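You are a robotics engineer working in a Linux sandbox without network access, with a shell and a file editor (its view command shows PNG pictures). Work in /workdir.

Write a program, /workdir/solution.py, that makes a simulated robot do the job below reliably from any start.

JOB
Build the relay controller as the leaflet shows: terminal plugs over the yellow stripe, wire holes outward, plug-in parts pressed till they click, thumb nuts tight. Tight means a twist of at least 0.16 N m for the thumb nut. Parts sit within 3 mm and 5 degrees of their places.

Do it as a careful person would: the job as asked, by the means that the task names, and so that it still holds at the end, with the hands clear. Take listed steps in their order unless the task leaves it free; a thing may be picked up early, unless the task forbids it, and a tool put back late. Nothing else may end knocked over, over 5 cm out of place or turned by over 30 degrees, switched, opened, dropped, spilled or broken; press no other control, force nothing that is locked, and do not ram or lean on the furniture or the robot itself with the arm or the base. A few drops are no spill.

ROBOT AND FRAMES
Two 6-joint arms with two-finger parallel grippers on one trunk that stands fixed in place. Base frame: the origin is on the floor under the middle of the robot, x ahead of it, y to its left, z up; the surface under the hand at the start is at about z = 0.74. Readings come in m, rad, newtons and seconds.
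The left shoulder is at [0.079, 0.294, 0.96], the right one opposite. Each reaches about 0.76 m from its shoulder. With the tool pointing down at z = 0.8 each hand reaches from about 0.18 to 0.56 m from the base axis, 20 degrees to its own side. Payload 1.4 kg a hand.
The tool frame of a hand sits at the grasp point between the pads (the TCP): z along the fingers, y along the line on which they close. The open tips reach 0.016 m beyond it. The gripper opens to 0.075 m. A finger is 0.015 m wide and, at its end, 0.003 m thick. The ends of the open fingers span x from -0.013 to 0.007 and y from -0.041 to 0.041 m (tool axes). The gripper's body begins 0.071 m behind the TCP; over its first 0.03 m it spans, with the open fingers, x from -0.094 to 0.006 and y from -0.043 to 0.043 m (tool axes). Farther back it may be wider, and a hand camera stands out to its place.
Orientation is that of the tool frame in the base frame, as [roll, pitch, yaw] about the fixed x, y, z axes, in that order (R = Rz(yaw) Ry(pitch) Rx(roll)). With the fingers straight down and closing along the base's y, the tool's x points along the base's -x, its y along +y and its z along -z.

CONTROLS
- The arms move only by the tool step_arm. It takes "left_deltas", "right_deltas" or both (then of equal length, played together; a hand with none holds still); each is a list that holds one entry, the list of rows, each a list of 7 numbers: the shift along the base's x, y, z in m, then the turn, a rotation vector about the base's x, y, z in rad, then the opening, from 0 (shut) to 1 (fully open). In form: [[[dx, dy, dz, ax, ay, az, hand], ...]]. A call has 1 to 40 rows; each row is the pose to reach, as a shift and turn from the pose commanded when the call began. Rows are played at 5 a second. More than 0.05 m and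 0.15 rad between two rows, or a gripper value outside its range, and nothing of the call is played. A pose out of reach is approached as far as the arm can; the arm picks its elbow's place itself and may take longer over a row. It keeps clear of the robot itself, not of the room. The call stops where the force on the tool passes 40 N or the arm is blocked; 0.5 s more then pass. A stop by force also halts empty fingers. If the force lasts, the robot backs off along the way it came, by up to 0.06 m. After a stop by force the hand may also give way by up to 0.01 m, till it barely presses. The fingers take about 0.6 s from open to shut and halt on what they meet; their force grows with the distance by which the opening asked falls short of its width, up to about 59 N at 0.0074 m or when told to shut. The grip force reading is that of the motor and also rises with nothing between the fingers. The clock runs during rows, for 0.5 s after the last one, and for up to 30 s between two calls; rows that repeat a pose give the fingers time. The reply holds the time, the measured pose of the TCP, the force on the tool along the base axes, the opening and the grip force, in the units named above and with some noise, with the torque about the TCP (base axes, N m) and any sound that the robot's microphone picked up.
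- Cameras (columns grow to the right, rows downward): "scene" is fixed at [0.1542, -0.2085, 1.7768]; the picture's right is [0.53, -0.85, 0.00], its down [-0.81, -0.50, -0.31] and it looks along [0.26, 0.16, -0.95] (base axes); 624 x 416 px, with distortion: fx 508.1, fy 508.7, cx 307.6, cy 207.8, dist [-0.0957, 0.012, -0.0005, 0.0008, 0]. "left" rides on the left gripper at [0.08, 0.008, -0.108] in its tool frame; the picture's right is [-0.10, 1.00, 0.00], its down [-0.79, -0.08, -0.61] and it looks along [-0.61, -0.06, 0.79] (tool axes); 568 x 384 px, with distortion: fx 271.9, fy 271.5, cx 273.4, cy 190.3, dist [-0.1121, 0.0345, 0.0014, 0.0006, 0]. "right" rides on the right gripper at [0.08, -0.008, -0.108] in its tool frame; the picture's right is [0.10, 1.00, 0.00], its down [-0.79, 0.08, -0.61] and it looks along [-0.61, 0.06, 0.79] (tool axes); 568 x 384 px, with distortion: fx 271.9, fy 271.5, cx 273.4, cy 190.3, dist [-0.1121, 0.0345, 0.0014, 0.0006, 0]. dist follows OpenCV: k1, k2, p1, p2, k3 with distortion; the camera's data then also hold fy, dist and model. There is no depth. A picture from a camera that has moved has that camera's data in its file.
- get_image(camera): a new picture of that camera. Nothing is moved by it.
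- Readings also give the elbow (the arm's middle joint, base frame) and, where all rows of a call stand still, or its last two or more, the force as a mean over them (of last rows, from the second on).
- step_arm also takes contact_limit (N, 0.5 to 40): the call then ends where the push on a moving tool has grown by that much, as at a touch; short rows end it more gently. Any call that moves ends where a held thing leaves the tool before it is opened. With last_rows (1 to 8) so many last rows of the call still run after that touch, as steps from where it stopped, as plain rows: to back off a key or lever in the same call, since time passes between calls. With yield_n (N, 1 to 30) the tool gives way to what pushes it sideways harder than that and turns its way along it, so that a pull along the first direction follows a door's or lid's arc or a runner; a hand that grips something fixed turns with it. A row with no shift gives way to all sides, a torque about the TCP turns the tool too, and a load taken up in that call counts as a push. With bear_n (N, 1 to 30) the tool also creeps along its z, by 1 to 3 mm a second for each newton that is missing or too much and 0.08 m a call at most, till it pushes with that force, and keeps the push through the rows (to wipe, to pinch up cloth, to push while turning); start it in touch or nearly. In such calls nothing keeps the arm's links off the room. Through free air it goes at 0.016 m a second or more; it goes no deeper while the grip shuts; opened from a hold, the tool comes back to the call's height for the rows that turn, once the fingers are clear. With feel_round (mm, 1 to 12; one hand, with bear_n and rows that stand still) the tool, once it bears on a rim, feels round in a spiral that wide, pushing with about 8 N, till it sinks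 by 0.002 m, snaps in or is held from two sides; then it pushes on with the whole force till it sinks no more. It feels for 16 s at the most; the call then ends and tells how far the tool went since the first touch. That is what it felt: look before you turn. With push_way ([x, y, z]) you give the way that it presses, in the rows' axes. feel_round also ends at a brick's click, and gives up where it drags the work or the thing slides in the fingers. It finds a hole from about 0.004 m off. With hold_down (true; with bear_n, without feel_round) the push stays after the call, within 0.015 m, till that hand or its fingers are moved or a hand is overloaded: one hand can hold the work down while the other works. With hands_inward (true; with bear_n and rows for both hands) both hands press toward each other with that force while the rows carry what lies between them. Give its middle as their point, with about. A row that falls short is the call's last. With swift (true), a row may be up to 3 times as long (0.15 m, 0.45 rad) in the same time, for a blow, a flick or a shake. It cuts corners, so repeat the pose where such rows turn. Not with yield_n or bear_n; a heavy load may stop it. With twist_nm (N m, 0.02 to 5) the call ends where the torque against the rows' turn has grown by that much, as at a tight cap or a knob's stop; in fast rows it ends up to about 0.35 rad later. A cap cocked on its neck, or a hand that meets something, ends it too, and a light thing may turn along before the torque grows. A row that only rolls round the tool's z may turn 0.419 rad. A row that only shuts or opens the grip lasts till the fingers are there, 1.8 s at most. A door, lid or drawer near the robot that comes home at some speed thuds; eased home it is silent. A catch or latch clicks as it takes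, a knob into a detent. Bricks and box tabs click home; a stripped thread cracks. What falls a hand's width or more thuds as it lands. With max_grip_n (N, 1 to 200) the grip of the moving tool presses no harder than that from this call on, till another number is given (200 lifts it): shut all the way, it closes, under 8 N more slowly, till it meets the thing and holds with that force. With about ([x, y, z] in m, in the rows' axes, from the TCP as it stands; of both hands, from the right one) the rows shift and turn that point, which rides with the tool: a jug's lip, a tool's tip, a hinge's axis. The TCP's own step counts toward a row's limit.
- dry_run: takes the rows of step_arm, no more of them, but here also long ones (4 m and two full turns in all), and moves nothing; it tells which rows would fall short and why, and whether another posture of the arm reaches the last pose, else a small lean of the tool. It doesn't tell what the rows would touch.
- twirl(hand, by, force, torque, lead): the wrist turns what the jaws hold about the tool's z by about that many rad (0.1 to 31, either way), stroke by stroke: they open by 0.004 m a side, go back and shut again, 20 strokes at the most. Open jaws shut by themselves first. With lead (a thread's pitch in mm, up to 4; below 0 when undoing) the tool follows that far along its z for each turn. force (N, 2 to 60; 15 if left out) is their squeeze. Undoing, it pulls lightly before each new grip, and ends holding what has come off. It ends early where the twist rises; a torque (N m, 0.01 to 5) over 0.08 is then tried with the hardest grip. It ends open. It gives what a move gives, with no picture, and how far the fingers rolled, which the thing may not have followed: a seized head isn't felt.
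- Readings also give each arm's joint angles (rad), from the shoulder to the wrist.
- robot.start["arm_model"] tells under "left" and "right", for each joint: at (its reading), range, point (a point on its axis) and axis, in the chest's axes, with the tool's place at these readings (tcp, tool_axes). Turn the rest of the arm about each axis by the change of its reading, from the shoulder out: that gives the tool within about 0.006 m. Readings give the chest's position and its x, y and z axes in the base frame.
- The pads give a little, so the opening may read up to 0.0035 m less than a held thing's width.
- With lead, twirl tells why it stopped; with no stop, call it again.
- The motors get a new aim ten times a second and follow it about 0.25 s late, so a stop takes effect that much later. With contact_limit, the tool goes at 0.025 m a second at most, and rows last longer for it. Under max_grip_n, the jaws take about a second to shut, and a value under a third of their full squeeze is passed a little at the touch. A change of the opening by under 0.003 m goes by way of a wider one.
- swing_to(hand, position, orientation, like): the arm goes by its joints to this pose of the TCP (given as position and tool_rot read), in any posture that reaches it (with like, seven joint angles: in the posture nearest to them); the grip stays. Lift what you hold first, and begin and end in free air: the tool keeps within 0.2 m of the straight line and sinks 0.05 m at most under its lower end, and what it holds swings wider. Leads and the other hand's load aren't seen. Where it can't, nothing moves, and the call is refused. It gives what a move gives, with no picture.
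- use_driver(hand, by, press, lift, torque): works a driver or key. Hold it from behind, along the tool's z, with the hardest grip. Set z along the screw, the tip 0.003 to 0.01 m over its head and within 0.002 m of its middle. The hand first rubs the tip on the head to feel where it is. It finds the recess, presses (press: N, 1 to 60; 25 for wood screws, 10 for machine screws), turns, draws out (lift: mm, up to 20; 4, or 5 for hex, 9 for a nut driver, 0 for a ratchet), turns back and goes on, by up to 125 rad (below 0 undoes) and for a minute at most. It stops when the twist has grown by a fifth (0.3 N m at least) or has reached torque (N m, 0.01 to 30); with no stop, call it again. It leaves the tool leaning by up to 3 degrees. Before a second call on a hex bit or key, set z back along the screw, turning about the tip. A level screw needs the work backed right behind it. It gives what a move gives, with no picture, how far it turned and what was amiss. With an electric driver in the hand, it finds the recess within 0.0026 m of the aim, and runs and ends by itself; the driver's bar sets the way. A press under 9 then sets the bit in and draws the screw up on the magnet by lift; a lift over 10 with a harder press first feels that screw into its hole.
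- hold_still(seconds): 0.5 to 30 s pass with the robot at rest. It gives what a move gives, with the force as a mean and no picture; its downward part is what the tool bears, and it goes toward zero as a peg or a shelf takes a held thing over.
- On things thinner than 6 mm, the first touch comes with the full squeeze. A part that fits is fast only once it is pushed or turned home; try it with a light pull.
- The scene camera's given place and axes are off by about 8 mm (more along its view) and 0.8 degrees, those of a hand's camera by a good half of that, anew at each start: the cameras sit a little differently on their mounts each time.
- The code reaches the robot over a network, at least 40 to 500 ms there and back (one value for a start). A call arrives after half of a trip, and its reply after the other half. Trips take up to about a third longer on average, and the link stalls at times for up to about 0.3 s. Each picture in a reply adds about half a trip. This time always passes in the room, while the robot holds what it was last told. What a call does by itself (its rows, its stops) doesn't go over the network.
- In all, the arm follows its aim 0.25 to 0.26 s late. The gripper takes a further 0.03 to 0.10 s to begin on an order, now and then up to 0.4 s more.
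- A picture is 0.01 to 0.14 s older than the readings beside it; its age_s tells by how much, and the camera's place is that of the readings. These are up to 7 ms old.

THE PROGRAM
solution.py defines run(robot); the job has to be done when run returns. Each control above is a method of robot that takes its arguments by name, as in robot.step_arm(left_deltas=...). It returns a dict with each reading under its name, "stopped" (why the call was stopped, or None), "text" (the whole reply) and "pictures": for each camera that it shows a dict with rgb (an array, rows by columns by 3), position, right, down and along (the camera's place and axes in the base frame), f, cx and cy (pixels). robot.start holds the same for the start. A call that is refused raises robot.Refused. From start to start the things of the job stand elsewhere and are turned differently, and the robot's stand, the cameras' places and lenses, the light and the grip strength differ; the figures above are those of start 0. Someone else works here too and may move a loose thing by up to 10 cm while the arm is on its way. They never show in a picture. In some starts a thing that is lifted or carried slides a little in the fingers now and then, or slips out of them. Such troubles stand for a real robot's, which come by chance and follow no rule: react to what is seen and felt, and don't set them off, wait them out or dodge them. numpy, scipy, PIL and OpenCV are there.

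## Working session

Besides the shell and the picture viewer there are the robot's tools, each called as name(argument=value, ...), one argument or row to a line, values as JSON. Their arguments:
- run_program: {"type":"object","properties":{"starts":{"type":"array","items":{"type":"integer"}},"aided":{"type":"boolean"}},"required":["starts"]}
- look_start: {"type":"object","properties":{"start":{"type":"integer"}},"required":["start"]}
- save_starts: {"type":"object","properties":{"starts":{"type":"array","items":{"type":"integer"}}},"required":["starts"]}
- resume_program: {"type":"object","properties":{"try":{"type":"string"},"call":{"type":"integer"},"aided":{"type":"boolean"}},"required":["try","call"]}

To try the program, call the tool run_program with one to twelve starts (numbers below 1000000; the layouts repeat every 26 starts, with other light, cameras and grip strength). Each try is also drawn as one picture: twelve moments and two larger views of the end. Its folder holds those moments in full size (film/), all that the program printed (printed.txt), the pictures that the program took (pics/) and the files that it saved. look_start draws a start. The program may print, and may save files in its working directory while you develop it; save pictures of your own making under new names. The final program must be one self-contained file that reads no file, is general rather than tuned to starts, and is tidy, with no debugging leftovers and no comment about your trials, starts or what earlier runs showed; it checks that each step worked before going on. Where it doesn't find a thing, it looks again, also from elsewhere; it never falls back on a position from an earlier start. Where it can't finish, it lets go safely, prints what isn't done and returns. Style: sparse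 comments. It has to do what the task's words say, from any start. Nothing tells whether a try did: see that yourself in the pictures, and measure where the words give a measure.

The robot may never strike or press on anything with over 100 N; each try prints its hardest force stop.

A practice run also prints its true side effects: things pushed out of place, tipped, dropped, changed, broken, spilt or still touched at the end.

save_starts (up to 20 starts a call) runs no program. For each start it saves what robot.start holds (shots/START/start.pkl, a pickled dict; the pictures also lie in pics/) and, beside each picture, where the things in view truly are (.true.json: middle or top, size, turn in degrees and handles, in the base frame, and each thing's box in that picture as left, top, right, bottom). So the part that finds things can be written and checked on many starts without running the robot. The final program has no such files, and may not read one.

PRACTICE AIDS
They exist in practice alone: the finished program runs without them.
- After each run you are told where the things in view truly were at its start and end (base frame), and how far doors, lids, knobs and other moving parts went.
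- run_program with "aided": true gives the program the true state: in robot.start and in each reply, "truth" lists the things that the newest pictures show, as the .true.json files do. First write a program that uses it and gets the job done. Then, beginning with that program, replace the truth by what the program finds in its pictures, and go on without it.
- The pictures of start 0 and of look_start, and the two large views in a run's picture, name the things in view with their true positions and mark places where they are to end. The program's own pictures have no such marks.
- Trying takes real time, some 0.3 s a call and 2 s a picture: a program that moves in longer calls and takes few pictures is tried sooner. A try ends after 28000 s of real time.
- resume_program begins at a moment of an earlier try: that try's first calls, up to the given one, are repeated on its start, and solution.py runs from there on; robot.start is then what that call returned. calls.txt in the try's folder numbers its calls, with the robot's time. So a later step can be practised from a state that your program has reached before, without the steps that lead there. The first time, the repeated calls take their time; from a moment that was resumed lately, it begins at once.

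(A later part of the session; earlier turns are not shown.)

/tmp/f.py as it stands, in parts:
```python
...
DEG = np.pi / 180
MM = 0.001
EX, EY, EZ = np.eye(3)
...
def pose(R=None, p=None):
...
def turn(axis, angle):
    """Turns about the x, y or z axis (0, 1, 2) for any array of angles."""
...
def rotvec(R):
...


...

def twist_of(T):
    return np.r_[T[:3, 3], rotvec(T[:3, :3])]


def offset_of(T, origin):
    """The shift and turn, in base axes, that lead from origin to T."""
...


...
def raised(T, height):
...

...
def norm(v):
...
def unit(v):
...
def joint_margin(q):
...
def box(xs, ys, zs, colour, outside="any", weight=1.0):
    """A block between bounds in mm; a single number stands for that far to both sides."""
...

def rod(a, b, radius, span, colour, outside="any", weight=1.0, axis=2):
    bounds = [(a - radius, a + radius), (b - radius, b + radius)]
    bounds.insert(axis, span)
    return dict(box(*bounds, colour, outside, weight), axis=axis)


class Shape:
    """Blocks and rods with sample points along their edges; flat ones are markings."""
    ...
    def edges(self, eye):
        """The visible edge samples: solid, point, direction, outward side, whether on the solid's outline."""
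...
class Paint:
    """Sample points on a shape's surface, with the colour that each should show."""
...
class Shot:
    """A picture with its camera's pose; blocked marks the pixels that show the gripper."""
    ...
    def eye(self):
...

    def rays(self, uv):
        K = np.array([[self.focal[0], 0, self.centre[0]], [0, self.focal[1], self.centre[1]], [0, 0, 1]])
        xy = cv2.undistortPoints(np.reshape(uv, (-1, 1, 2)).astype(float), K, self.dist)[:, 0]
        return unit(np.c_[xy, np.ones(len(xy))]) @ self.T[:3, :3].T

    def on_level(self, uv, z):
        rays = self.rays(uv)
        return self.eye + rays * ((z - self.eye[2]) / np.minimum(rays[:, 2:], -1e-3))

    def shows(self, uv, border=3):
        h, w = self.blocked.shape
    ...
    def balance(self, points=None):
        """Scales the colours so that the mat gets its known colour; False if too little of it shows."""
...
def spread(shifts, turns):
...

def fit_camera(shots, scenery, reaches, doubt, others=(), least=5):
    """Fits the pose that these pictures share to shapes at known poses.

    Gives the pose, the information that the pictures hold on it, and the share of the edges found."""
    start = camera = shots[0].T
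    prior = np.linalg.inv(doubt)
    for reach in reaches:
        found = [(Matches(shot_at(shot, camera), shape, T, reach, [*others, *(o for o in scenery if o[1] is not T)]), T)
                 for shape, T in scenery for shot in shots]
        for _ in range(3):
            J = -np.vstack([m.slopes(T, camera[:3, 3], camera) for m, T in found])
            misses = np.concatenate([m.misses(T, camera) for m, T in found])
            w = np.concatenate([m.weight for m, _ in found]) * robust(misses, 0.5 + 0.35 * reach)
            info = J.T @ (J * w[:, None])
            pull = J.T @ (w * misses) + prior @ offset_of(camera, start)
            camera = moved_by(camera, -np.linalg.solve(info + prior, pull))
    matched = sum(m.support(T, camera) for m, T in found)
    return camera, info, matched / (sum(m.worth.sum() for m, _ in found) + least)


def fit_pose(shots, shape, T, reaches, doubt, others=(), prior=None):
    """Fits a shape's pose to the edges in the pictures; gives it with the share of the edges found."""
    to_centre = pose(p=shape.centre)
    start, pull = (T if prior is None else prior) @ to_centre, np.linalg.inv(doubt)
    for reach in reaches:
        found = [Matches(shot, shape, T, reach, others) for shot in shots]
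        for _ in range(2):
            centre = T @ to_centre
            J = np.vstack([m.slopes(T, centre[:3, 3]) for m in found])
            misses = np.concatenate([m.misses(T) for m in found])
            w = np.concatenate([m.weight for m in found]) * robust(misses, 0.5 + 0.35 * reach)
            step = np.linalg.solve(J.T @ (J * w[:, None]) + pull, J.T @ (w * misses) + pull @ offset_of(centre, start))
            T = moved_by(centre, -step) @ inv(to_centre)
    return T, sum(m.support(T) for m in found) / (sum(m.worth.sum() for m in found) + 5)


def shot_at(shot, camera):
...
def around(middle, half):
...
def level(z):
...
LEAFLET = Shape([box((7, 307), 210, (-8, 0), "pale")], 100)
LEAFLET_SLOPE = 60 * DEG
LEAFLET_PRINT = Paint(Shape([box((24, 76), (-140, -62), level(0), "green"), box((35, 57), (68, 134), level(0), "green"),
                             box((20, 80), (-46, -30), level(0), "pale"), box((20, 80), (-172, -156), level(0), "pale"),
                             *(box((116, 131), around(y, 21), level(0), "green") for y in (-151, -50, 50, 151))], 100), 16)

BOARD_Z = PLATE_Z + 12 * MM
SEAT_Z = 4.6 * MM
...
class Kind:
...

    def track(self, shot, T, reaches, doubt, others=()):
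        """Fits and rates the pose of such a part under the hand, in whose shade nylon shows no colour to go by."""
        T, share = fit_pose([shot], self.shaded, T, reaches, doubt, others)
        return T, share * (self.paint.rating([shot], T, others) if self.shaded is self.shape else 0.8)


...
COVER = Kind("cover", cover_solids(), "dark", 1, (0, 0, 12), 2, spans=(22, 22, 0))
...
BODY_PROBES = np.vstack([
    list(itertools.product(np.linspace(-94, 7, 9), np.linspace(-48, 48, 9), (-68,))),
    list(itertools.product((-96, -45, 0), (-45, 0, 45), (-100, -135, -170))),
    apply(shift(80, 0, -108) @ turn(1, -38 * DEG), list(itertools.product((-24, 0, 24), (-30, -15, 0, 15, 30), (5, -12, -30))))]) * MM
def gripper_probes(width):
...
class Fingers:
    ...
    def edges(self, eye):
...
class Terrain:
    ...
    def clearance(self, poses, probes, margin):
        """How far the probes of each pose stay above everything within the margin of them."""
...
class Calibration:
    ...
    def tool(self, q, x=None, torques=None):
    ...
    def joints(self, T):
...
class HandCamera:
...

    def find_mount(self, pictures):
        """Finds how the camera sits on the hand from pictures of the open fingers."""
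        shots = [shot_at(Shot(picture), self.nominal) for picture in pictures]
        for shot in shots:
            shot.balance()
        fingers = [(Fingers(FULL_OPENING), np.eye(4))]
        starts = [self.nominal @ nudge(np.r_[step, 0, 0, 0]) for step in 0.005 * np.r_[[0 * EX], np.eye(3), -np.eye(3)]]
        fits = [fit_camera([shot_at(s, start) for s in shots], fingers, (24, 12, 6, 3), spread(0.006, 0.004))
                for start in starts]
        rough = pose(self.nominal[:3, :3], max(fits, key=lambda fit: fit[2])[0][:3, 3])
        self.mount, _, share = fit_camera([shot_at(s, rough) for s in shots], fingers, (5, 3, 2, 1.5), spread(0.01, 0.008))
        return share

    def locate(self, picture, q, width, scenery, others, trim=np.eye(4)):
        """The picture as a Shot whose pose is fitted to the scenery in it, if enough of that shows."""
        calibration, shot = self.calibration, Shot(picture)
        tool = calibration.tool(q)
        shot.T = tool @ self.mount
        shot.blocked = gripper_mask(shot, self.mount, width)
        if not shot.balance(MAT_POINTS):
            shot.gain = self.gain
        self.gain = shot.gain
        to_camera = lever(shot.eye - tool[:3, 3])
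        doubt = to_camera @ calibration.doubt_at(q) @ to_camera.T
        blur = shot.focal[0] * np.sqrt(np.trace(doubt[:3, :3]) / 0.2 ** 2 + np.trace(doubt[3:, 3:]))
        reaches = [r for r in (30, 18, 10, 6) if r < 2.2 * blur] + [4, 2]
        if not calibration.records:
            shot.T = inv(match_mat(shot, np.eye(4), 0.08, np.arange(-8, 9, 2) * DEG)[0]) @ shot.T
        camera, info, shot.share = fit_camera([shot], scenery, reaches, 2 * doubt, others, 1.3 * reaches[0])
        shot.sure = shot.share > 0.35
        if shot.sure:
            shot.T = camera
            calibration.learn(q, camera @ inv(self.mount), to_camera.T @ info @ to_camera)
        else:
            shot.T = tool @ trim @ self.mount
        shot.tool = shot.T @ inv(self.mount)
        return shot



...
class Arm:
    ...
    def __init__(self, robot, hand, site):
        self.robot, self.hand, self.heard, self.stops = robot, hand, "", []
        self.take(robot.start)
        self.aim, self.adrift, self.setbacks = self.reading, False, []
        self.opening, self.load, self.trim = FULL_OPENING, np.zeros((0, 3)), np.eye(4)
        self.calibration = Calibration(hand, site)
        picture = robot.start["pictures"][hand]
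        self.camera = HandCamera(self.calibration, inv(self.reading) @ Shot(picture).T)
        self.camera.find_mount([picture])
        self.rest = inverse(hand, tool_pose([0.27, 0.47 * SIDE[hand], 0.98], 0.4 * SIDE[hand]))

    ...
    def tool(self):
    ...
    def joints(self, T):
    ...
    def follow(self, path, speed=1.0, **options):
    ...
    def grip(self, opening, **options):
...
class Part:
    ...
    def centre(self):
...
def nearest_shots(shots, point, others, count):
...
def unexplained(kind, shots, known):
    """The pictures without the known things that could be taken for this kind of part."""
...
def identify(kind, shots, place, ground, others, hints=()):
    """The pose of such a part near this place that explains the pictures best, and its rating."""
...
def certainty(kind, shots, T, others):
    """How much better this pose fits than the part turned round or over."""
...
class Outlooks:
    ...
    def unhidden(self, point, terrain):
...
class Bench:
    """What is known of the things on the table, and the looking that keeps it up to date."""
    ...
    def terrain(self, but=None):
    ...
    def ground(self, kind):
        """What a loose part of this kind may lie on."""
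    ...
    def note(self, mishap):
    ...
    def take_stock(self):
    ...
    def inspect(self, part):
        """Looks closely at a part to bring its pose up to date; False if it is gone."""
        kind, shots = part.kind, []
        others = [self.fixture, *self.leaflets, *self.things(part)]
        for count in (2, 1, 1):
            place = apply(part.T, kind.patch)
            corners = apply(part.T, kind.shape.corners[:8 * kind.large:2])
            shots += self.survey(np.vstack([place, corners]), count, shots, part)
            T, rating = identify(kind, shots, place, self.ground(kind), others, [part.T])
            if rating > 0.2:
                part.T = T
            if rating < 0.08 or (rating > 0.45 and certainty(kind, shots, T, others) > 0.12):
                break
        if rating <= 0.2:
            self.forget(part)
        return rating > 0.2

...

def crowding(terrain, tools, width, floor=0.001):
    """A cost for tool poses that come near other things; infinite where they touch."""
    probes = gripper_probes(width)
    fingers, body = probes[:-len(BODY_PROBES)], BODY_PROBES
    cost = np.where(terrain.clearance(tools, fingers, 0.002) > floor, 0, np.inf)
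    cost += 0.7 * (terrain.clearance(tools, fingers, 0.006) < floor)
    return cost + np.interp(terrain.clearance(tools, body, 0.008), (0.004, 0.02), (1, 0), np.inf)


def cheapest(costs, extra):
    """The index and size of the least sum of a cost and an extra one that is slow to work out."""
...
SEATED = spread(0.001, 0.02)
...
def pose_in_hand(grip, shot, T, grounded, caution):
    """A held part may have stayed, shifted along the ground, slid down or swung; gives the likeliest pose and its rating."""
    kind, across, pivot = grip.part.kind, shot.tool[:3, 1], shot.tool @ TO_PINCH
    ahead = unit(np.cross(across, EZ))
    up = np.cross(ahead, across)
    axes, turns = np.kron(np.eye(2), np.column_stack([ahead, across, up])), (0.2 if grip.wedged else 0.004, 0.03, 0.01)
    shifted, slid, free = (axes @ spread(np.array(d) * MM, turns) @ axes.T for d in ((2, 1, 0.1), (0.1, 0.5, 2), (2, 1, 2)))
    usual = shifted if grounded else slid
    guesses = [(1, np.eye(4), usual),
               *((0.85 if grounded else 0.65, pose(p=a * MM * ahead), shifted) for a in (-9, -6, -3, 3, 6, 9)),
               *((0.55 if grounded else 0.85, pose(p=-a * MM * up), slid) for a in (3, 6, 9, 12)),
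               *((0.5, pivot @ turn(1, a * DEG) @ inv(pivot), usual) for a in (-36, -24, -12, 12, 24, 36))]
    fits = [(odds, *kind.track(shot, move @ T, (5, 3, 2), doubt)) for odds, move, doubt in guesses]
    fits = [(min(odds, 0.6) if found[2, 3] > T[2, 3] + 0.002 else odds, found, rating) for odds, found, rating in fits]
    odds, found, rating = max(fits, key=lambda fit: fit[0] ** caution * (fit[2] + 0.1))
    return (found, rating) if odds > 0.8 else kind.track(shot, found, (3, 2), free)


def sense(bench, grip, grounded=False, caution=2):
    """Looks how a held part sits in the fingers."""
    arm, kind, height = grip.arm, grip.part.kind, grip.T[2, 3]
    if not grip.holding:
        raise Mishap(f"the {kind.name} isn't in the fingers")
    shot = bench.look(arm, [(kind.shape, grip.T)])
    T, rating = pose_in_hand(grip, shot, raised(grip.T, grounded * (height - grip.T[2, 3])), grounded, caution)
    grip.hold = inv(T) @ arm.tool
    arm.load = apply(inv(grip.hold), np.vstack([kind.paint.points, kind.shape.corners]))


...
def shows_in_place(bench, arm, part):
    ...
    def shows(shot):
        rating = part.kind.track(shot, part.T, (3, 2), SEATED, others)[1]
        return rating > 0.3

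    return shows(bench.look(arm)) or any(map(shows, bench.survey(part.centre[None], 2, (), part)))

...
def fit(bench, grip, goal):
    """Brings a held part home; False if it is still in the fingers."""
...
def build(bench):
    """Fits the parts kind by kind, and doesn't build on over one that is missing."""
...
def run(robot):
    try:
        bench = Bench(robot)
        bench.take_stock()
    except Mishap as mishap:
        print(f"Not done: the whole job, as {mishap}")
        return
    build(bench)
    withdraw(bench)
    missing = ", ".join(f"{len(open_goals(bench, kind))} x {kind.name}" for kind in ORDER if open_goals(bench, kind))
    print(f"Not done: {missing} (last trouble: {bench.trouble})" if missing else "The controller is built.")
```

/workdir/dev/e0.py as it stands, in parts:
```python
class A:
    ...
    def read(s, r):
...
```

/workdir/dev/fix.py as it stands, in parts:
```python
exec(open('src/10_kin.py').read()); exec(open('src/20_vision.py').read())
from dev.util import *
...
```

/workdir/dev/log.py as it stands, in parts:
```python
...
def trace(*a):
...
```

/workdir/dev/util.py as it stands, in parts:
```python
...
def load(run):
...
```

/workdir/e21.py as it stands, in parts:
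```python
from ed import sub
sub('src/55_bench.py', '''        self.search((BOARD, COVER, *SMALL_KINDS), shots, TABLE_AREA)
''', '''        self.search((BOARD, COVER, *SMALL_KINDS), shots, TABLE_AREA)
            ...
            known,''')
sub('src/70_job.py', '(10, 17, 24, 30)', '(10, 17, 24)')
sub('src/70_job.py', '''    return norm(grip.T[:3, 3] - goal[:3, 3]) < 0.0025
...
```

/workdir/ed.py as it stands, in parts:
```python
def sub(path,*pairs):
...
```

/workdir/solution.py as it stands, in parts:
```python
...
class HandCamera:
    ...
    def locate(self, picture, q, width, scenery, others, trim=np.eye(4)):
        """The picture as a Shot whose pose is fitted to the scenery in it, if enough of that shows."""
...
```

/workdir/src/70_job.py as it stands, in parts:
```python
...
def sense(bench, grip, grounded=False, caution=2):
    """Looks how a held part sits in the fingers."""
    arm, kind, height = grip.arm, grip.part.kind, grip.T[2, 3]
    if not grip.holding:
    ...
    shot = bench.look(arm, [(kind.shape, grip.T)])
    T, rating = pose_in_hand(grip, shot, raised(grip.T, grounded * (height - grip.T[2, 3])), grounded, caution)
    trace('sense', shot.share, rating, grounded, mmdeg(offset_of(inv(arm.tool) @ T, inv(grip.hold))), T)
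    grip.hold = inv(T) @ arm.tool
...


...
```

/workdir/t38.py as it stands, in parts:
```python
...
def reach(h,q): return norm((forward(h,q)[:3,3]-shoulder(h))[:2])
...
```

```bash
cd /workdir; cat > e22.py <<'EOF'
from ed import sub
sub('src/10_kin.py', '''def twist_of(T):
    return np.r_[T[:3, 3], rotvec(T[:3, :3])]


''', '')
sub('src/20_vision.py', '''    def rays(self, uv):
        K = np.array([[self.focal[0], 0, self.centre[0]], [0, self.focal[1], self.centre[1]], [0, 0, 1]])
        xy = cv2.undistortPoints(np.reshape(uv, (-1, 1, 2)).astype(float), K, self.dist)[:, 0]
        return unit(np.c_[xy, np.ones(len(xy))]) @ self.T[:3, :3].T

    def on_level(self, uv, z):
        rays = self.rays(uv)
        return self.eye + rays * ((z - self.eye[2]) / np.minimum(rays[:, 2:], -1e-3))

''', '')
sub('src/20_vision.py', '''def rod(a, b, radius, span, colour, outside="any", weight=1.0, axis=2):
    bounds = [(a - radius, a + radius), (b - radius, b + radius)]
    bounds.insert(axis, span)
    return dict(box(*bounds, colour, outside, weight), axis=axis)
''', '''def rod(x, y, radius, zs, colour, outside="any", weight=1.0):
    return dict(box((x - radius, x + radius), (y - radius, y + radius), zs, colour, outside, weight), axis=2)
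''')
sub('src/20_vision.py', 'reaches, doubt, others=(), prior=None):', 'reaches, doubt, others=()):')
sub('src/20_vision.py', '(T if prior is None else prior) @ to_centre', 'T @ to_centre')
sub('src/35_calib.py', '''    def find_mount(self, pictures):
        """Finds how the camera sits on the hand from pictures of the open fingers."""
        shots = [shot_at(Shot(picture), self.nominal) for picture in pictures]
        for shot in shots:
            shot.balance()
''', '''    def find_mount(self, picture):
        """Finds how the camera sits on the hand from a picture of the open fingers."""
        shot = Shot(picture)
        shot.balance()
''')
sub('src/35_calib.py', '''        fits = [fit_camera([shot_at(s, start) for s in shots], fingers, (24, 12, 6, 3), spread(0.006, 0.004))
                for start in starts]
''', '''        fits = [fit_camera(shot_at(shot, start), fingers, (24, 12, 6, 3), spread(0.006, 0.004)) for start in starts]
''')
sub('src/35_calib.py', '''        self.mount, _, share = fit_camera([shot_at(s, rough) for s in shots], fingers, (5, 3, 2, 1.5), spread(0.01, 0.008))
        return share
''', '''        self.mount = fit_camera(shot_at(shot, rough), fingers, (5, 3, 2, 1.5), spread(0.01, 0.008))[0]
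''')
sub('src/35_calib.py', 'fit_camera([shot], scenery', 'fit_camera(shot, scenery')
sub('src/20_vision.py', '''def fit_camera(shots, scenery, reaches, doubt, others=(), least=5):
    """Fits the pose that these pictures share to shapes at known poses.

    Gives the pose, the information that the pictures hold on it, and the share of the edges found."""
    start = camera = shots[0].T
''', '''def fit_camera(shot, scenery, reaches, doubt, others=(), least=5):
    """Fits a camera's pose to shapes at known poses.

    Gives the pose, the information that the picture holds on it, and the share of the edges found."""
    start = camera = shot.T
''')
sub('src/20_vision.py', 'for shape, T in scenery for shot in shots]', 'for shape, T in scenery]')
sub('src/40_arm.py', 'find_mount([picture])', 'find_mount(picture)')
sub('src/60_plan.py', 'def crowding(terrain, tools, width, floor=0.001):', 'def crowding(terrain, tools, width):')
sub('src/60_plan.py', '''    probes = gripper_probes(width)
    fingers, body = probes[:-len(BODY_PROBES)], BODY_PROBES
    cost = np.where(terrain.clearance(tools, fingers, 0.002) > floor, 0, np.inf)
    cost += 0.7 * (terrain.clearance(tools, fingers, 0.006) < floor)
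    return cost + np.interp(terrain.clearance(tools, body, 0.008)''', '''    fingers = gripper_probes(width)[:-len(BODY_PROBES)]
    cost = np.where(terrain.clearance(tools, fingers, 0.002) > 0.001, 0, np.inf)
    cost += 0.7 * (terrain.clearance(tools, fingers, 0.006) < 0.001)
    return cost + np.interp(terrain.clearance(tools, BODY_PROBES, 0.008)''')
sub('src/55_bench.py', '''            T, rating = identify(kind, shots, place, self.ground(kind), others, [part.T])
            trace("inspect", kind.name, len(shots), rating, certainty(kind, shots, T, others), T)
            if rating > 0.2:
''', '''            if len(shots) < 2:
                continue
            T, rating = identify(kind, shots, place, self.ground(kind), others, [part.T])
            trace("inspect", kind.name, len(shots), rating, certainty(kind, shots, T, others), T)
            if rating > 0.2:
''')
sub('src/55_bench.py', '''        kind, shots = part.kind, []
''', '''        kind, shots, rating = part.kind, [], 0
''')
sub('src/70_job.py', '''gives the likeliest pose and its rating."""''', '''gives its likeliest pose."""''')
sub('src/70_job.py', '''    odds, found, rating = max(fits, key=lambda fit: fit[0] ** caution * (fit[2] + 0.1))
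    return (found, rating) if odds > 0.8 else kind.track(shot, found, (3, 2), free)
''', '''    odds, found, _ = max(fits, key=lambda fit: fit[0] ** caution * (fit[2] + 0.1))
    return found if odds > 0.8 else kind.track(shot, found, (3, 2), free)[0]
''')
sub('src/70_job.py', '    T, rating = pose_in_hand(', '    T = pose_in_hand(')
sub('src/70_job.py', "trace('sense', shot.share, rating, grounded,", "trace('sense', shot.share, grounded,")
sub('src/70_job.py', '''        rating = part.kind.track(shot, part.T, (3, 2), SEATED, others)[1]
        trace('confirm', part.kind.name, rating)
        return rating > 0.3
''', '''        return part.kind.track(shot, part.T, (3, 2), SEATED, others)[1] > 0.3
''')
sub('src/70_job.py', '''        bench = Bench(robot)
        bench.take_stock()
    except Mishap as mishap:
        print(f"Not done: the whole job, as {mishap}")
        return
    trace('stock', len(bench.parts))
    build(bench)
''', '''        bench = Bench(robot)
    except Mishap as mishap:
        print(f"Not done: the whole job, as {mishap}")
        return
    try:
        bench.take_stock()
        trace('stock', len(bench.parts))
        build(bench)
    except Exception as trouble:
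        bench.note(trouble)
''')
EOF
python3 e22.py; cat src/*.py | grep -v '^\s*trace(' > /tmp/f.py; python3 unused.py /tmp/f.py; awk 'length>120' /tmp/f.py | wc -l; awk 'length>120 {print NR": "$0}' /tmp/f.py; grep -n "trace\|mmdeg" /tmp/f.py
```

```text
unused top run
unused arg edges eye
undefined []
lines 2246 longest 134
24
528:         offset = steps[3:-3][best] + np.clip(0.5 * (after - before) / np.maximum(2 * here - after - before, 1e-6), -1, 1)
642:                              *(box((116, 131), around(y, 21), level(0), "green") for y in (-151, -50, 50, 151))], 100), 16)
706: MODULE = Kind("processor module", [box(17.9, 12.9, (0, 18.4), "navy"), box((-16, 4.9), 10.5, level(18.9), "metal", "navy")],
713: STACK_Z = {SHORT_SPACER: PLATE_Z, BOARD: BOARD_Z, LONG_SPACER: BOARD_Z + 1.6 * MM, COVER: COVER_Z, NUT: COVER_Z + 3 * MM}
723:     [[7, 0, 15], [7, 2.5, 15], [-4, 0, 15], [-4, 2.5, 15], [7.3, 0, -13], [7.3, 7.4, -13], [-29, 0, -13], [-29, 7.4, -13]],
743:     apply(shift(80, 0, -108) @ turn(1, -38 * DEG), list(itertools.product((-24, 0, 24), (-30, -15, 0, 15, 30), (5, -12, -30))))]) * MM
761:                 rows.append(np.array([a + t * (b - a) + EY * width / 2, along, np.cross(along, EX - EZ)]) * [1, side, 1])
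895:         return T, np.stack([offset_of(self.tool(q, self.x + step, torques), T) for step in 1e-6 * np.eye(24)], -1) / 1e-6
982:         (110, 5, -126, 23), (70, 0, -95, 22), (-89, 56, -60, 36), (4, 60, -58, 33), (-13, 35, -25, 49), (-32, 0, -184, 65))]) * MM
1000:         self.reading = pose(Rotation.from_euler("xyz", reply[hand + "_tool_rot"]).as_matrix(), reply[hand + "_position"])
1035:         """A cost for tool poses that grows toward the arm's limits and near poses that failed; infinite beyond reach."""
1309:     shots = unexplained(kind, nearest_shots(shots, place, [thing for thing in others if thing[0] is LEAFLET], 5), others)
1315:     scales = np.array((0.003, 0.003, 0.003, 0.03, 0.03, 0.04) if kind.large else (0.003, 0.003, 0.0015, 0.08, 0.08, 0.15))
1411:             out[:, k] = (self.frame.shows(uv, 18 if len(points) > 1 else 45) * np.interp(norm(ray), (0.15, 0.33, 0.65), (1, 0.7, 0))
1497:             appeal *= 0.1 + np.concatenate([outlooks.unhidden(points[0], self.terrain(part)) for outlooks in self.outlooks])
1536:             fits.sort(key=lambda fit: -fit[1] * 0.5 ** sum(norm(fit[0][:3, 3] - place) < 0.02 for place in self.phantoms))
1664:         finish = np.array([[self.fitting(arm, hold, kind.spans[axis], terrain)[1] for hold, axis in zip(self.holds, self.axes)]
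1694:         """Poses in which a part can be set down, and what it costs each arm to take or leave it there with each hold."""
1701:         tilt = np.rint(np.arctan2(along[0] * across[1] - along[1] * across[0], -along[2]) / (5 * DEG) + 36).astype(int) % 72
1777:             k, cost = cheapest(np.where((self.axes[index] == axis) & (costs + narrow < best.cost), costs + narrow, np.inf), extra)
1816:     shifted, slid, free = (axes @ spread(np.array(d) * MM, turns) @ axes.T for d in ((2, 1, 0.1), (0.1, 0.5, 2), (2, 1, 2)))
1952:         if joint_margin(arm.calibration.joints(target @ grip.hold)) < -0.03 or (grip.wedged and abs(grip.hold[2, 1]) > 0.06):
1959:         arm.follow(np.vstack([arm.q, arm.joints(np.array([raised(target, z) @ grip.hold for z in (0.004, -0.009)]))]), 0.06)
2068:     """Looks whether all that has been plugged in is still there. A plug's empty socket shows some of the plug's edges."""
958:        blur = shot.focal[0] * np.sqrt(np.trace(doubt[:3, :3]) / 0.2 ** 2 + np.trace(doubt[3:, 3:]))
```

```bash
cd /workdir; cp /tmp/f.py /tmp/f0.py; cat > e23.py <<'EOF'
from ed import sub
sub('src/20_vision.py', '''        offset = steps[3:-3][best] + np.clip(0.5 * (after - before) / np.maximum(2 * here - after - before, 1e-6), -1, 1)
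''', '''        peak = np.clip(0.5 * (after - before) / np.maximum(2 * here - after - before, 1e-6), -1, 1)
        offset = steps[3:-3][best] + peak
''')
sub('src/30_models.py', '''LEAFLET_PRINT = Paint(Shape([box((24, 76), (-140, -62), level(0), "green"), box((35, 57), (68, 134), level(0), "green"),
                             box((20, 80), (-46, -30), level(0), "pale"), box((20, 80), (-172, -156), level(0), "pale"),
                             *(box((116, 131), around(y, 21), level(0), "green") for y in (-151, -50, 50, 151))], 100), 16)
''', '''LEAFLET_PRINT = Paint(Shape([
    box((24, 76), (-140, -62), level(0), "green"), box((35, 57), (68, 134), level(0), "green"),
    box((20, 80), (-46, -30), level(0), "pale"), box((20, 80), (-172, -156), level(0), "pale"),
    *(box((116, 131), around(y, 21), level(0), "green") for y in (-151, -50, 50, 151))], 100), 16)
''')
sub('src/30_models.py', '''[box(17.9, 12.9, (0, 18.4), "navy"), box((-16, 4.9), 10.5, level(18.9), "metal", "navy")],
              "navy", 1, (0, 0, 16))''', '''[box(17.9, 12.9, (0, 18.4), "navy"),
                                   box((-16, 4.9), 10.5, level(18.9), "metal", "navy")], "navy", 1, (0, 0, 16))''')
sub('src/30_models.py', 'LONG_SPACER: BOARD_Z + 1.6 * MM, COVER', 'LONG_SPACER: BOARD_Z + 1.6 * MM,\n           COVER')
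sub('src/30_models.py', '[-4, 2.5, 15], [7.3, 0, -13]', '[-4, 2.5, 15],\n     [7.3, 0, -13]')
sub('src/30_models.py', 'turn(1, -38 * DEG), list(', 'turn(1, -38 * DEG),\n          list(')
sub('src/30_models.py', '''                rows.append(np.array([a + t * (b - a) + EY * width / 2, along, np.cross(along, EX - EZ)]) * [1, side, 1])
''', '''                point = a + t * (b - a) + EY * width / 2
                rows.append(np.array([point, along, np.cross(along, EX - EZ)]) * [1, side, 1])
''')
sub('src/35_calib.py', '''        return T, np.stack([offset_of(self.tool(q, self.x + step, torques), T) for step in 1e-6 * np.eye(24)], -1) / 1e-6
''', '''        moves = [offset_of(self.tool(q, self.x + step, torques), T) for step in 1e-6 * np.eye(24)]
        return T, np.stack(moves, -1) / 1e-6
''')
sub('src/40_arm.py', '(-89, 56, -60, 36), (4, 60', '(-89, 56, -60, 36),\n        (4, 60')
sub('src/40_arm.py', '''        self.reading = pose(Rotation.from_euler("xyz", reply[hand + "_tool_rot"]).as_matrix(), reply[hand + "_position"])
''', '''        axes = Rotation.from_euler("xyz", reply[hand + "_tool_rot"]).as_matrix()
        self.reading = pose(axes, reply[hand + "_position"])
''')
sub('src/40_arm.py', "grows toward the arm's limits and near poses that failed; infinite beyond reach.", "grows near the arm's limits and poses that failed; infinite beyond reach.")
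sub('src/50_find.py', '''    shots = unexplained(kind, nearest_shots(shots, place, [thing for thing in others if thing[0] is LEAFLET], 5), others)
''', '''    leaflets = [thing for thing in others if thing[0] is LEAFLET]
    shots = unexplained(kind, nearest_shots(shots, place, leaflets, 5), others)
''')
sub('src/50_find.py', 'np.array((0.003, 0.003, 0.003, 0.03, 0.03, 0.04) if kind.large else (0.003, 0.003, 0.0015, 0.08, 0.08, 0.15))',
    'np.r_[0.003, 0.003, (0.003, 0.03, 0.03, 0.04) if kind.large else (0.0015, 0.08, 0.08, 0.15)]')
sub('src/55_bench.py', '''else 45) * np.interp(''', '''else 45)
                         * np.interp(''')
sub('src/55_bench.py', '''            appeal *= 0.1 + np.concatenate([outlooks.unhidden(points[0], self.terrain(part)) for outlooks in self.outlooks])
''', '''            unhidden = [outlooks.unhidden(points[0], self.terrain(part)) for outlooks in self.outlooks]
            appeal *= 0.1 + np.concatenate(unhidden)
''')
sub('src/55_bench.py', 'sum(norm(fit[0][:3, 3] - place) < 0.02 for place in self.phantoms))', 'sum(norm(fit[0][:3, 3] - at) < 0.02 for at in self.phantoms))')
sub('src/60_plan.py', '''terrain)[1] for hold, axis in zip(self.holds, self.axes)]
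                           for arm in bench.arms])''', '''terrain)[1]
                            for hold, axis in zip(self.holds, self.axes)] for arm in bench.arms])''')
sub('src/60_plan.py', 'and what it costs each arm to take or leave it there with each hold.', 'and the cost, by arm and hold, of taking or leaving it there.')
sub('src/60_plan.py', '''        tilt = np.rint(np.arctan2(along[0] * across[1] - along[1] * across[0], -along[2]) / (5 * DEG) + 36).astype(int) % 72
''', '''        lean = np.arctan2(along[0] * across[1] - along[1] * across[0], -along[2])
        tilt = np.rint(lean / (5 * DEG) + 36).astype(int) % 72
''')
sub('src/60_plan.py', '''            k, cost = cheapest(np.where((self.axes[index] == axis) & (costs + narrow < best.cost), costs + narrow, np.inf), extra)
''', '''            hopeful = (self.axes[index] == axis) & (costs + narrow < best.cost)
            k, cost = cheapest(np.where(hopeful, costs + narrow, np.inf), extra)
''')
sub('src/70_job.py', '@ axes.T for d in ((2, 1', '@ axes.T\n                           for d in ((2, 1')
sub('src/70_job.py', '''        if joint_margin(arm.calibration.joints(target @ grip.hold)) < -0.03 or (grip.wedged and abs(grip.hold[2, 1]) > 0.06):
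''', '''        cocked = grip.wedged and abs(grip.hold[2, 1]) > 0.06
        if cocked or joint_margin(arm.calibration.joints(target @ grip.hold)) < -0.03:
''')
sub('src/70_job.py', '''        arm.follow(np.vstack([arm.q, arm.joints(np.array([raised(target, z) @ grip.hold for z in (0.004, -0.009)]))]), 0.06)
''', '''        down = np.array([raised(target, z) @ grip.hold for z in (0.004, -0.009)])
        arm.follow(np.vstack([arm.q, arm.joints(down)]), 0.06)
''')
sub('src/70_job.py', '''"""Looks whether all that has been plugged in is still there. A plug's empty socket shows some of the plug's edges."""''',
    '''"""Looks whether all that was plugged in is still there. An empty socket shows some of its plug's edges."""''')
EOF
python3 e23.py; cat > final.sh <<'EOF'
cat src/*.py | grep -v '^\s*trace(' > "$1"
EOF
sh final.sh /tmp/f.py; python3 unused.py /tmp/f.py; awk 'length>120 {print NR": "$0}' /tmp/f.py
python3 -c "
import numpy as np
print(np.r_[0.003, 0.003, (0.003, 0.03, 0.03, 0.04) if 0 else (0.0015, 0.08, 0.08, 0.15)])"
grep -n -B3 -A1 "^# ------" /tmp/f.py | head -90; grep -n "#" /tmp/f.py | grep -v "# ------"
```

```text
unused top run
unused arg edges eye
undefined []
lines 2263 longest 120
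[0.003  0.003  0.0015 0.08   0.08   0.15  ]
21-    """A step didn't go as meant."""
22-
23-
24:# ---------------------------------------------------------------- poses
25-
--
103-    return (angle + period / 2) % period - period / 2
104-
105-
106:# ---------------------------------------------------------------- kinematics
107-
--
164-    return pose(p=p) @ turn(2, yaw) @ turn(1, np.pi - np.asarray(tilt))
165-
166-
167:# ---------------------------------------------------------------- colours
168-
--
215-    return np.max([cv2.morphologyEx(image, cv2.MORPH_OPEN, line) for line in lines], 0)
216-
217-
218:# ---------------------------------------------------------------- shapes
219-
--
389-        return right[0] / (seen[0] + 20) * (1 + 1.5 * self.contrast(shots, T, others))
390-
391-
392:# ---------------------------------------------------------------- pictures
393-
--
597-    return view
598-
599-
600:# ---------------------------------------------------------------- the kit
601-# All places are in the mat's frame: origin under the middle of the base plate, x away from the yellow stripe.
--
717-SMALL_KINDS = (RELAY, MODULE, GREEN_PLUG, ORANGE_PLUG, NUT, LONG_SPACER, SHORT_SPACER)
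718-
719-
720:# ---------------------------------------------------------------- the gripper
721-
--
777-    return cv2.dilate(np.uint8(shot_at(shot, mount).without(hulls).blocked), np.ones((5, 5), np.uint8)) > 0
778-
779-
780:# ---------------------------------------------------------------- obstacles
781-
--
816-        world = probes @ np.swapaxes(poses[..., :3, :3], -1, -2) + poses[..., None, :3, 3]
817-        return (world[..., 2] - self.height(world, margin)).min(-1)
818-
819:# ---------------------------------------------------------------- calibration
820-
--
978-
979-
980-
981:# ---------------------------------------------------------------- the arms
982-
--
1219-        return picture
1220-
1221-
1222:# ---------------------------------------------------------------- finding parts
1223-
--
1390-        return self.grid[peaks][np.argsort(-found[peaks])]
1391-
1392-
1393:# ---------------------------------------------------------------- keeping track of the table
1394-
--
1585-        self.phantoms.append(part.T[:3, 3])
1586-
1587-
1588:# ---------------------------------------------------------------- planning grips
1589-
--
1794-        return best
1795-
1796-
1797:# ---------------------------------------------------------------- handling parts
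1798-
--
2124-    return False
2125-
2126-
2127:# ---------------------------------------------------------------- the job
2128-
171:# Soft bounds of hue (degrees), saturation and value, once the picture is balanced on the mat.
462:            # Nylon has the table's colour, so it also has to stand out from what is round it.
601:# All places are in the mat's frame: origin under the middle of the base plate, x away from the yellow stripe.
602:# A part's own frame has these axes once it is fitted, and its origin in the middle of its underside.
637:# Room that is left to the things on the next table.
722:# The outline that the hand's camera sees of a finger, in mm in the tool frame, y counted from its pad.
987:    # Balls round the hand, its camera and the line of sight, and the x and z of the trunk's upper front edge.
1225:# Upright, upside down, and on each of the four sides.
1595:# Inexact grips for awkward parts, with what they cost: shifted, twisted or leaning.
1802:# A nut runs freely for this angle at least. The twist that is read includes the wrist's friction.
```

```bash
cd /workdir; cat src/*.py dev/log.py > solution.py; cat dev/lib.py | head -40; time python3 t46.py 021_start189 relay | tail -12; time python3 t30.py '021_start18[24]' | tail
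```

```text
import glob
for _f in sorted(glob.glob('/workdir/src/*.py')): exec(compile(open(_f).read(),_f,'exec'))
_s=open('/workdir/dev/fix.py').read().split('\n',1)[1]; exec(_s)
def replay(run):
    L=load(run); st=L[0][2]
    sc=Shot(dict(st['pictures']['scene'],rgb=cv2.imread(f'{run}/pics/000_scene.png')[:,:,::-1].copy())); sc.balance()
    site,score=match_mat(sc,shift(.38,0,.748),0.25,np.arange(-10,11,2)*DEG)
    cams={h:HandCamera(Calibration(h,site),inv(rd(st,h))@Shot(dict(st['pictures'][h],rgb=sc.raw)).T) for h in HANDS}
    for h in HANDS: cams[h].find_mount([dict(st['pictures'][h],rgb=cv2.imread(f'{run}/pics/000_{h}.png')[:,:,::-1].copy())])
    for h in HANDS: cams[h].locate(dict(st['pictures'][h],rgb=cv2.imread(f'{run}/pics/000_{h}.png')[:,:,::-1].copy()),jq(st,h),.075,[(FIXTURE,np.eye(4))],[])
    S=[]; thing=None
    for n,kw,r in L:
        if n=='note':
            if kw=='thing': thing=r
        elif 'left_position' in r: last=r
        elif n=='get_image' and kw['camera']!='scene':
            h=kw['camera']; q=(jq(last,h)+inverse(h,rd(last,h)))/2; pred=cams[h].calibration.tool(q)
            s=cams[h].locate(dict(r['pictures'][h],rgb=rgb(run,r)),q,last[h+'_grip_width'],[(FIXTURE,np.eye(4))],[]); s.thing=thing; s.hand=h; s.file=r['file']; thing=None; s.innov=offset_of(s.tool,pred); S.append(s)
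    return site,cams,S
TRUE_SITE={0: (0.347, -0.005), 1: (0.397, -0.005), 2: (0.347, 0.045), 3: (0.397, -0.005), 4: (0.397, -0.005), 5: (0.397, -0.055), 6: (0.347, 0.045), 7: (0.347, -0.155), 8: (0.397, -0.005), 9: (0.347, -0.055), 10: (0.397, -0.055), 11: (0.347, 0.045), 12: (0.397, -0.105), 13: (0.347, -0.055), 14: (0.347, 0.045), 15: (0.347, -0.155), 16: (0.447, -0.055), 17: (0.347, -0.105), 18: (0.397, -0.055), 19: (0.397, -0.005), 20: (0.397, -0.055), 21: (0.397, -0.155), 22: (0.397, -0.005), 23: (0.347, -0.105), 24: (0.347, -0.105), 25: (0.397, -0.005)}
def truth_pose(st,t):
    c=np.array(t['centre'])-[*TRUE_SITE[st],.748]
    return pose(p=c)@turn(2,(t['yaw']+90)*DEG)@shift(0,0,-t['size'][2]/2)
def rect(s,T,xs,ys,z,sc=5,grid=10):
    X,Y=np.meshgrid(np.arange(xs,-xs,-1/sc),np.arange(ys,-ys,-1/sc),indexing='ij')
    im=np.clip(s.colours(s.project(apply(T,np.stack([X,Y,0*X+z],-1)*MM)))*255,0,255).astype(np.uint8)[:,:,::-1].copy()
    if grid:
        for x in range(-(xs//grid)*grid,xs+1,grid):
            for y in range(-(ys//grid)*grid,ys+1,grid): cv2.circle(im,(int((ys-y)*sc),int((xs-x)*sc)),2 if x%50==0 and y%50==0 else 1,(0,0,255) if x and y else (0,255,255),-1)
    return im
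KINDS={k.name:k for k in (BOARD,COVER,*SMALL_KINDS)}
def trace(*a): pass
def mmdeg(o): return np.r_[o[:3]*1e3,o[3:]/DEG]
np.set_printoptions(precision=2,suppress=True,linewidth=200)
def fmt(a): return '<%.1f %.1f %.1f | %.1f %.1f %.1f>' % (*a[:3, 3] * 1e3, *Rotation.from_matrix(a[:3, :3]).as_euler('xyz', degrees=True))
class Run:
    def __init__(s,name):
        s.dir=sorted(glob.glob(f'/workdir/runs/{name}'))[-1]; s.L=load(s.dir); s.N={int(r['file'].split('_')[0]):r for n,kw,r in s.L if n=='note' and kw=='shot'}
    def shot(s,k):
        r=s.N[k]; T=r['T']
[ 58. 422.   2.] <53.0 405.4 2.0 | 90.0 0.0 162.8> 0.62 False
[142.   106.    10.01] <143.9 106.2 0.0 | -0.0 -0.0 70.9> 0.51 False
[ 94.   374.    10.01] <96.1 368.2 0.0 | -0.0 0.0 -92.5> 0.57 False
[210. 170.   2.] <230.6 179.2 -13.2 | -2.4 -13.1 47.0> 0.01 False
tart182 20: R(226,93) 11/11  
tart184 20: T(-107,81) 2/4  T(219,-284) 25/25  
real	0m3.566s
user	0m3.550s
sys	0m0.204s

real	0m27.398s
user	0m26.970s
sys	0m0.623s
```

```bash
cd /workdir; python3 - <<'EOF'
import glob
for i,f in enumerate(sorted(glob.glob('src/*.py'))):
    s=open(f).read().strip('\n')
    open(f,'w').write(('\n\n' if i else '')+s+'\n')
EOF
sh final.sh solution.py; python3 unused.py solution.py; cp -r src bak/src_022; cp solution.py bak/final_022.py
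python3 - <<'EOF'
import pickle,glob,numpy as np,importlib.util,sys
sys.path.insert(0,'.')
import solution as S
old={}
exec(''.join(open(f).read() for f in sorted(glob.glob('bak/src_021/*.py'))),old)
class R: pass
for p in sorted(glob.glob('shots/*/start.pkl'))[:3]:
    r=R(); r.start=pickle.load(open(p,'rb'))
    out=[]
    for m in (vars(S),old):
        site=m['find_site'](r.start['pictures']); a=m['Arm'](r,'left',site)
        s=a.camera.locate(r.start['pictures']['left'],a.q,a.width,[(m['FIXTURE'],np.eye(4))],[])
        out.append(np.r_[a.camera.mount.ravel(),s.T.ravel(),s.share,a.calibration.x])
    print(p,abs(out[0]-out[1]).max())
EOF
tail -42 solution.py
```

```text
unused top run
unused arg edges eye
undefined []
lines 2263 longest 120
shots/0/start.pkl 0.0
shots/1/start.pkl 0.0
shots/10/start.pkl 0.0
def withdraw(bench):
    """Sets down what is still held and takes the hands clear."""
    for _ in range(6):
        try:
            recover(bench)
            if bench.grip:
                bench.grip.tries += 2
                deliver(bench, bench.grip)
            bench.park()
            return
        except Mishap as mishap:
            bench.note(mishap)
    print("Not done: taking the hands clear")


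def build(bench):
    """Fits the parts kind by kind, and doesn't build on over one that is missing."""
    patience = {kind: 10 * kind.count + 30 for kind in ORDER}
    while True:
        kind = next((kind for kind in ORDER if open_goals(bench, kind)), None)
        if kind is None or not patience[kind]:
            return
        patience[kind] -= 1
        advance(bench, kind)
        if kind in (RELAY, MODULE, LONG_SPACER) and not open_goals(bench, kind):
            check_sockets(bench)


def run(robot):
    try:
        bench = Bench(robot)
    except Mishap as mishap:
        print(f"Not done: the whole job, as {mishap}")
        return
    try:
        bench.take_stock()
        build(bench)
    except Exception as trouble:
        bench.note(trouble)
    withdraw(bench)
    missing = ", ".join(f"{len(open_goals(bench, kind))} x {kind.name}" for kind in ORDER if open_goals(bench, kind))
    print(f"Not done: {missing} (last trouble: {bench.trouble})" if missing else "The controller is built.")
```

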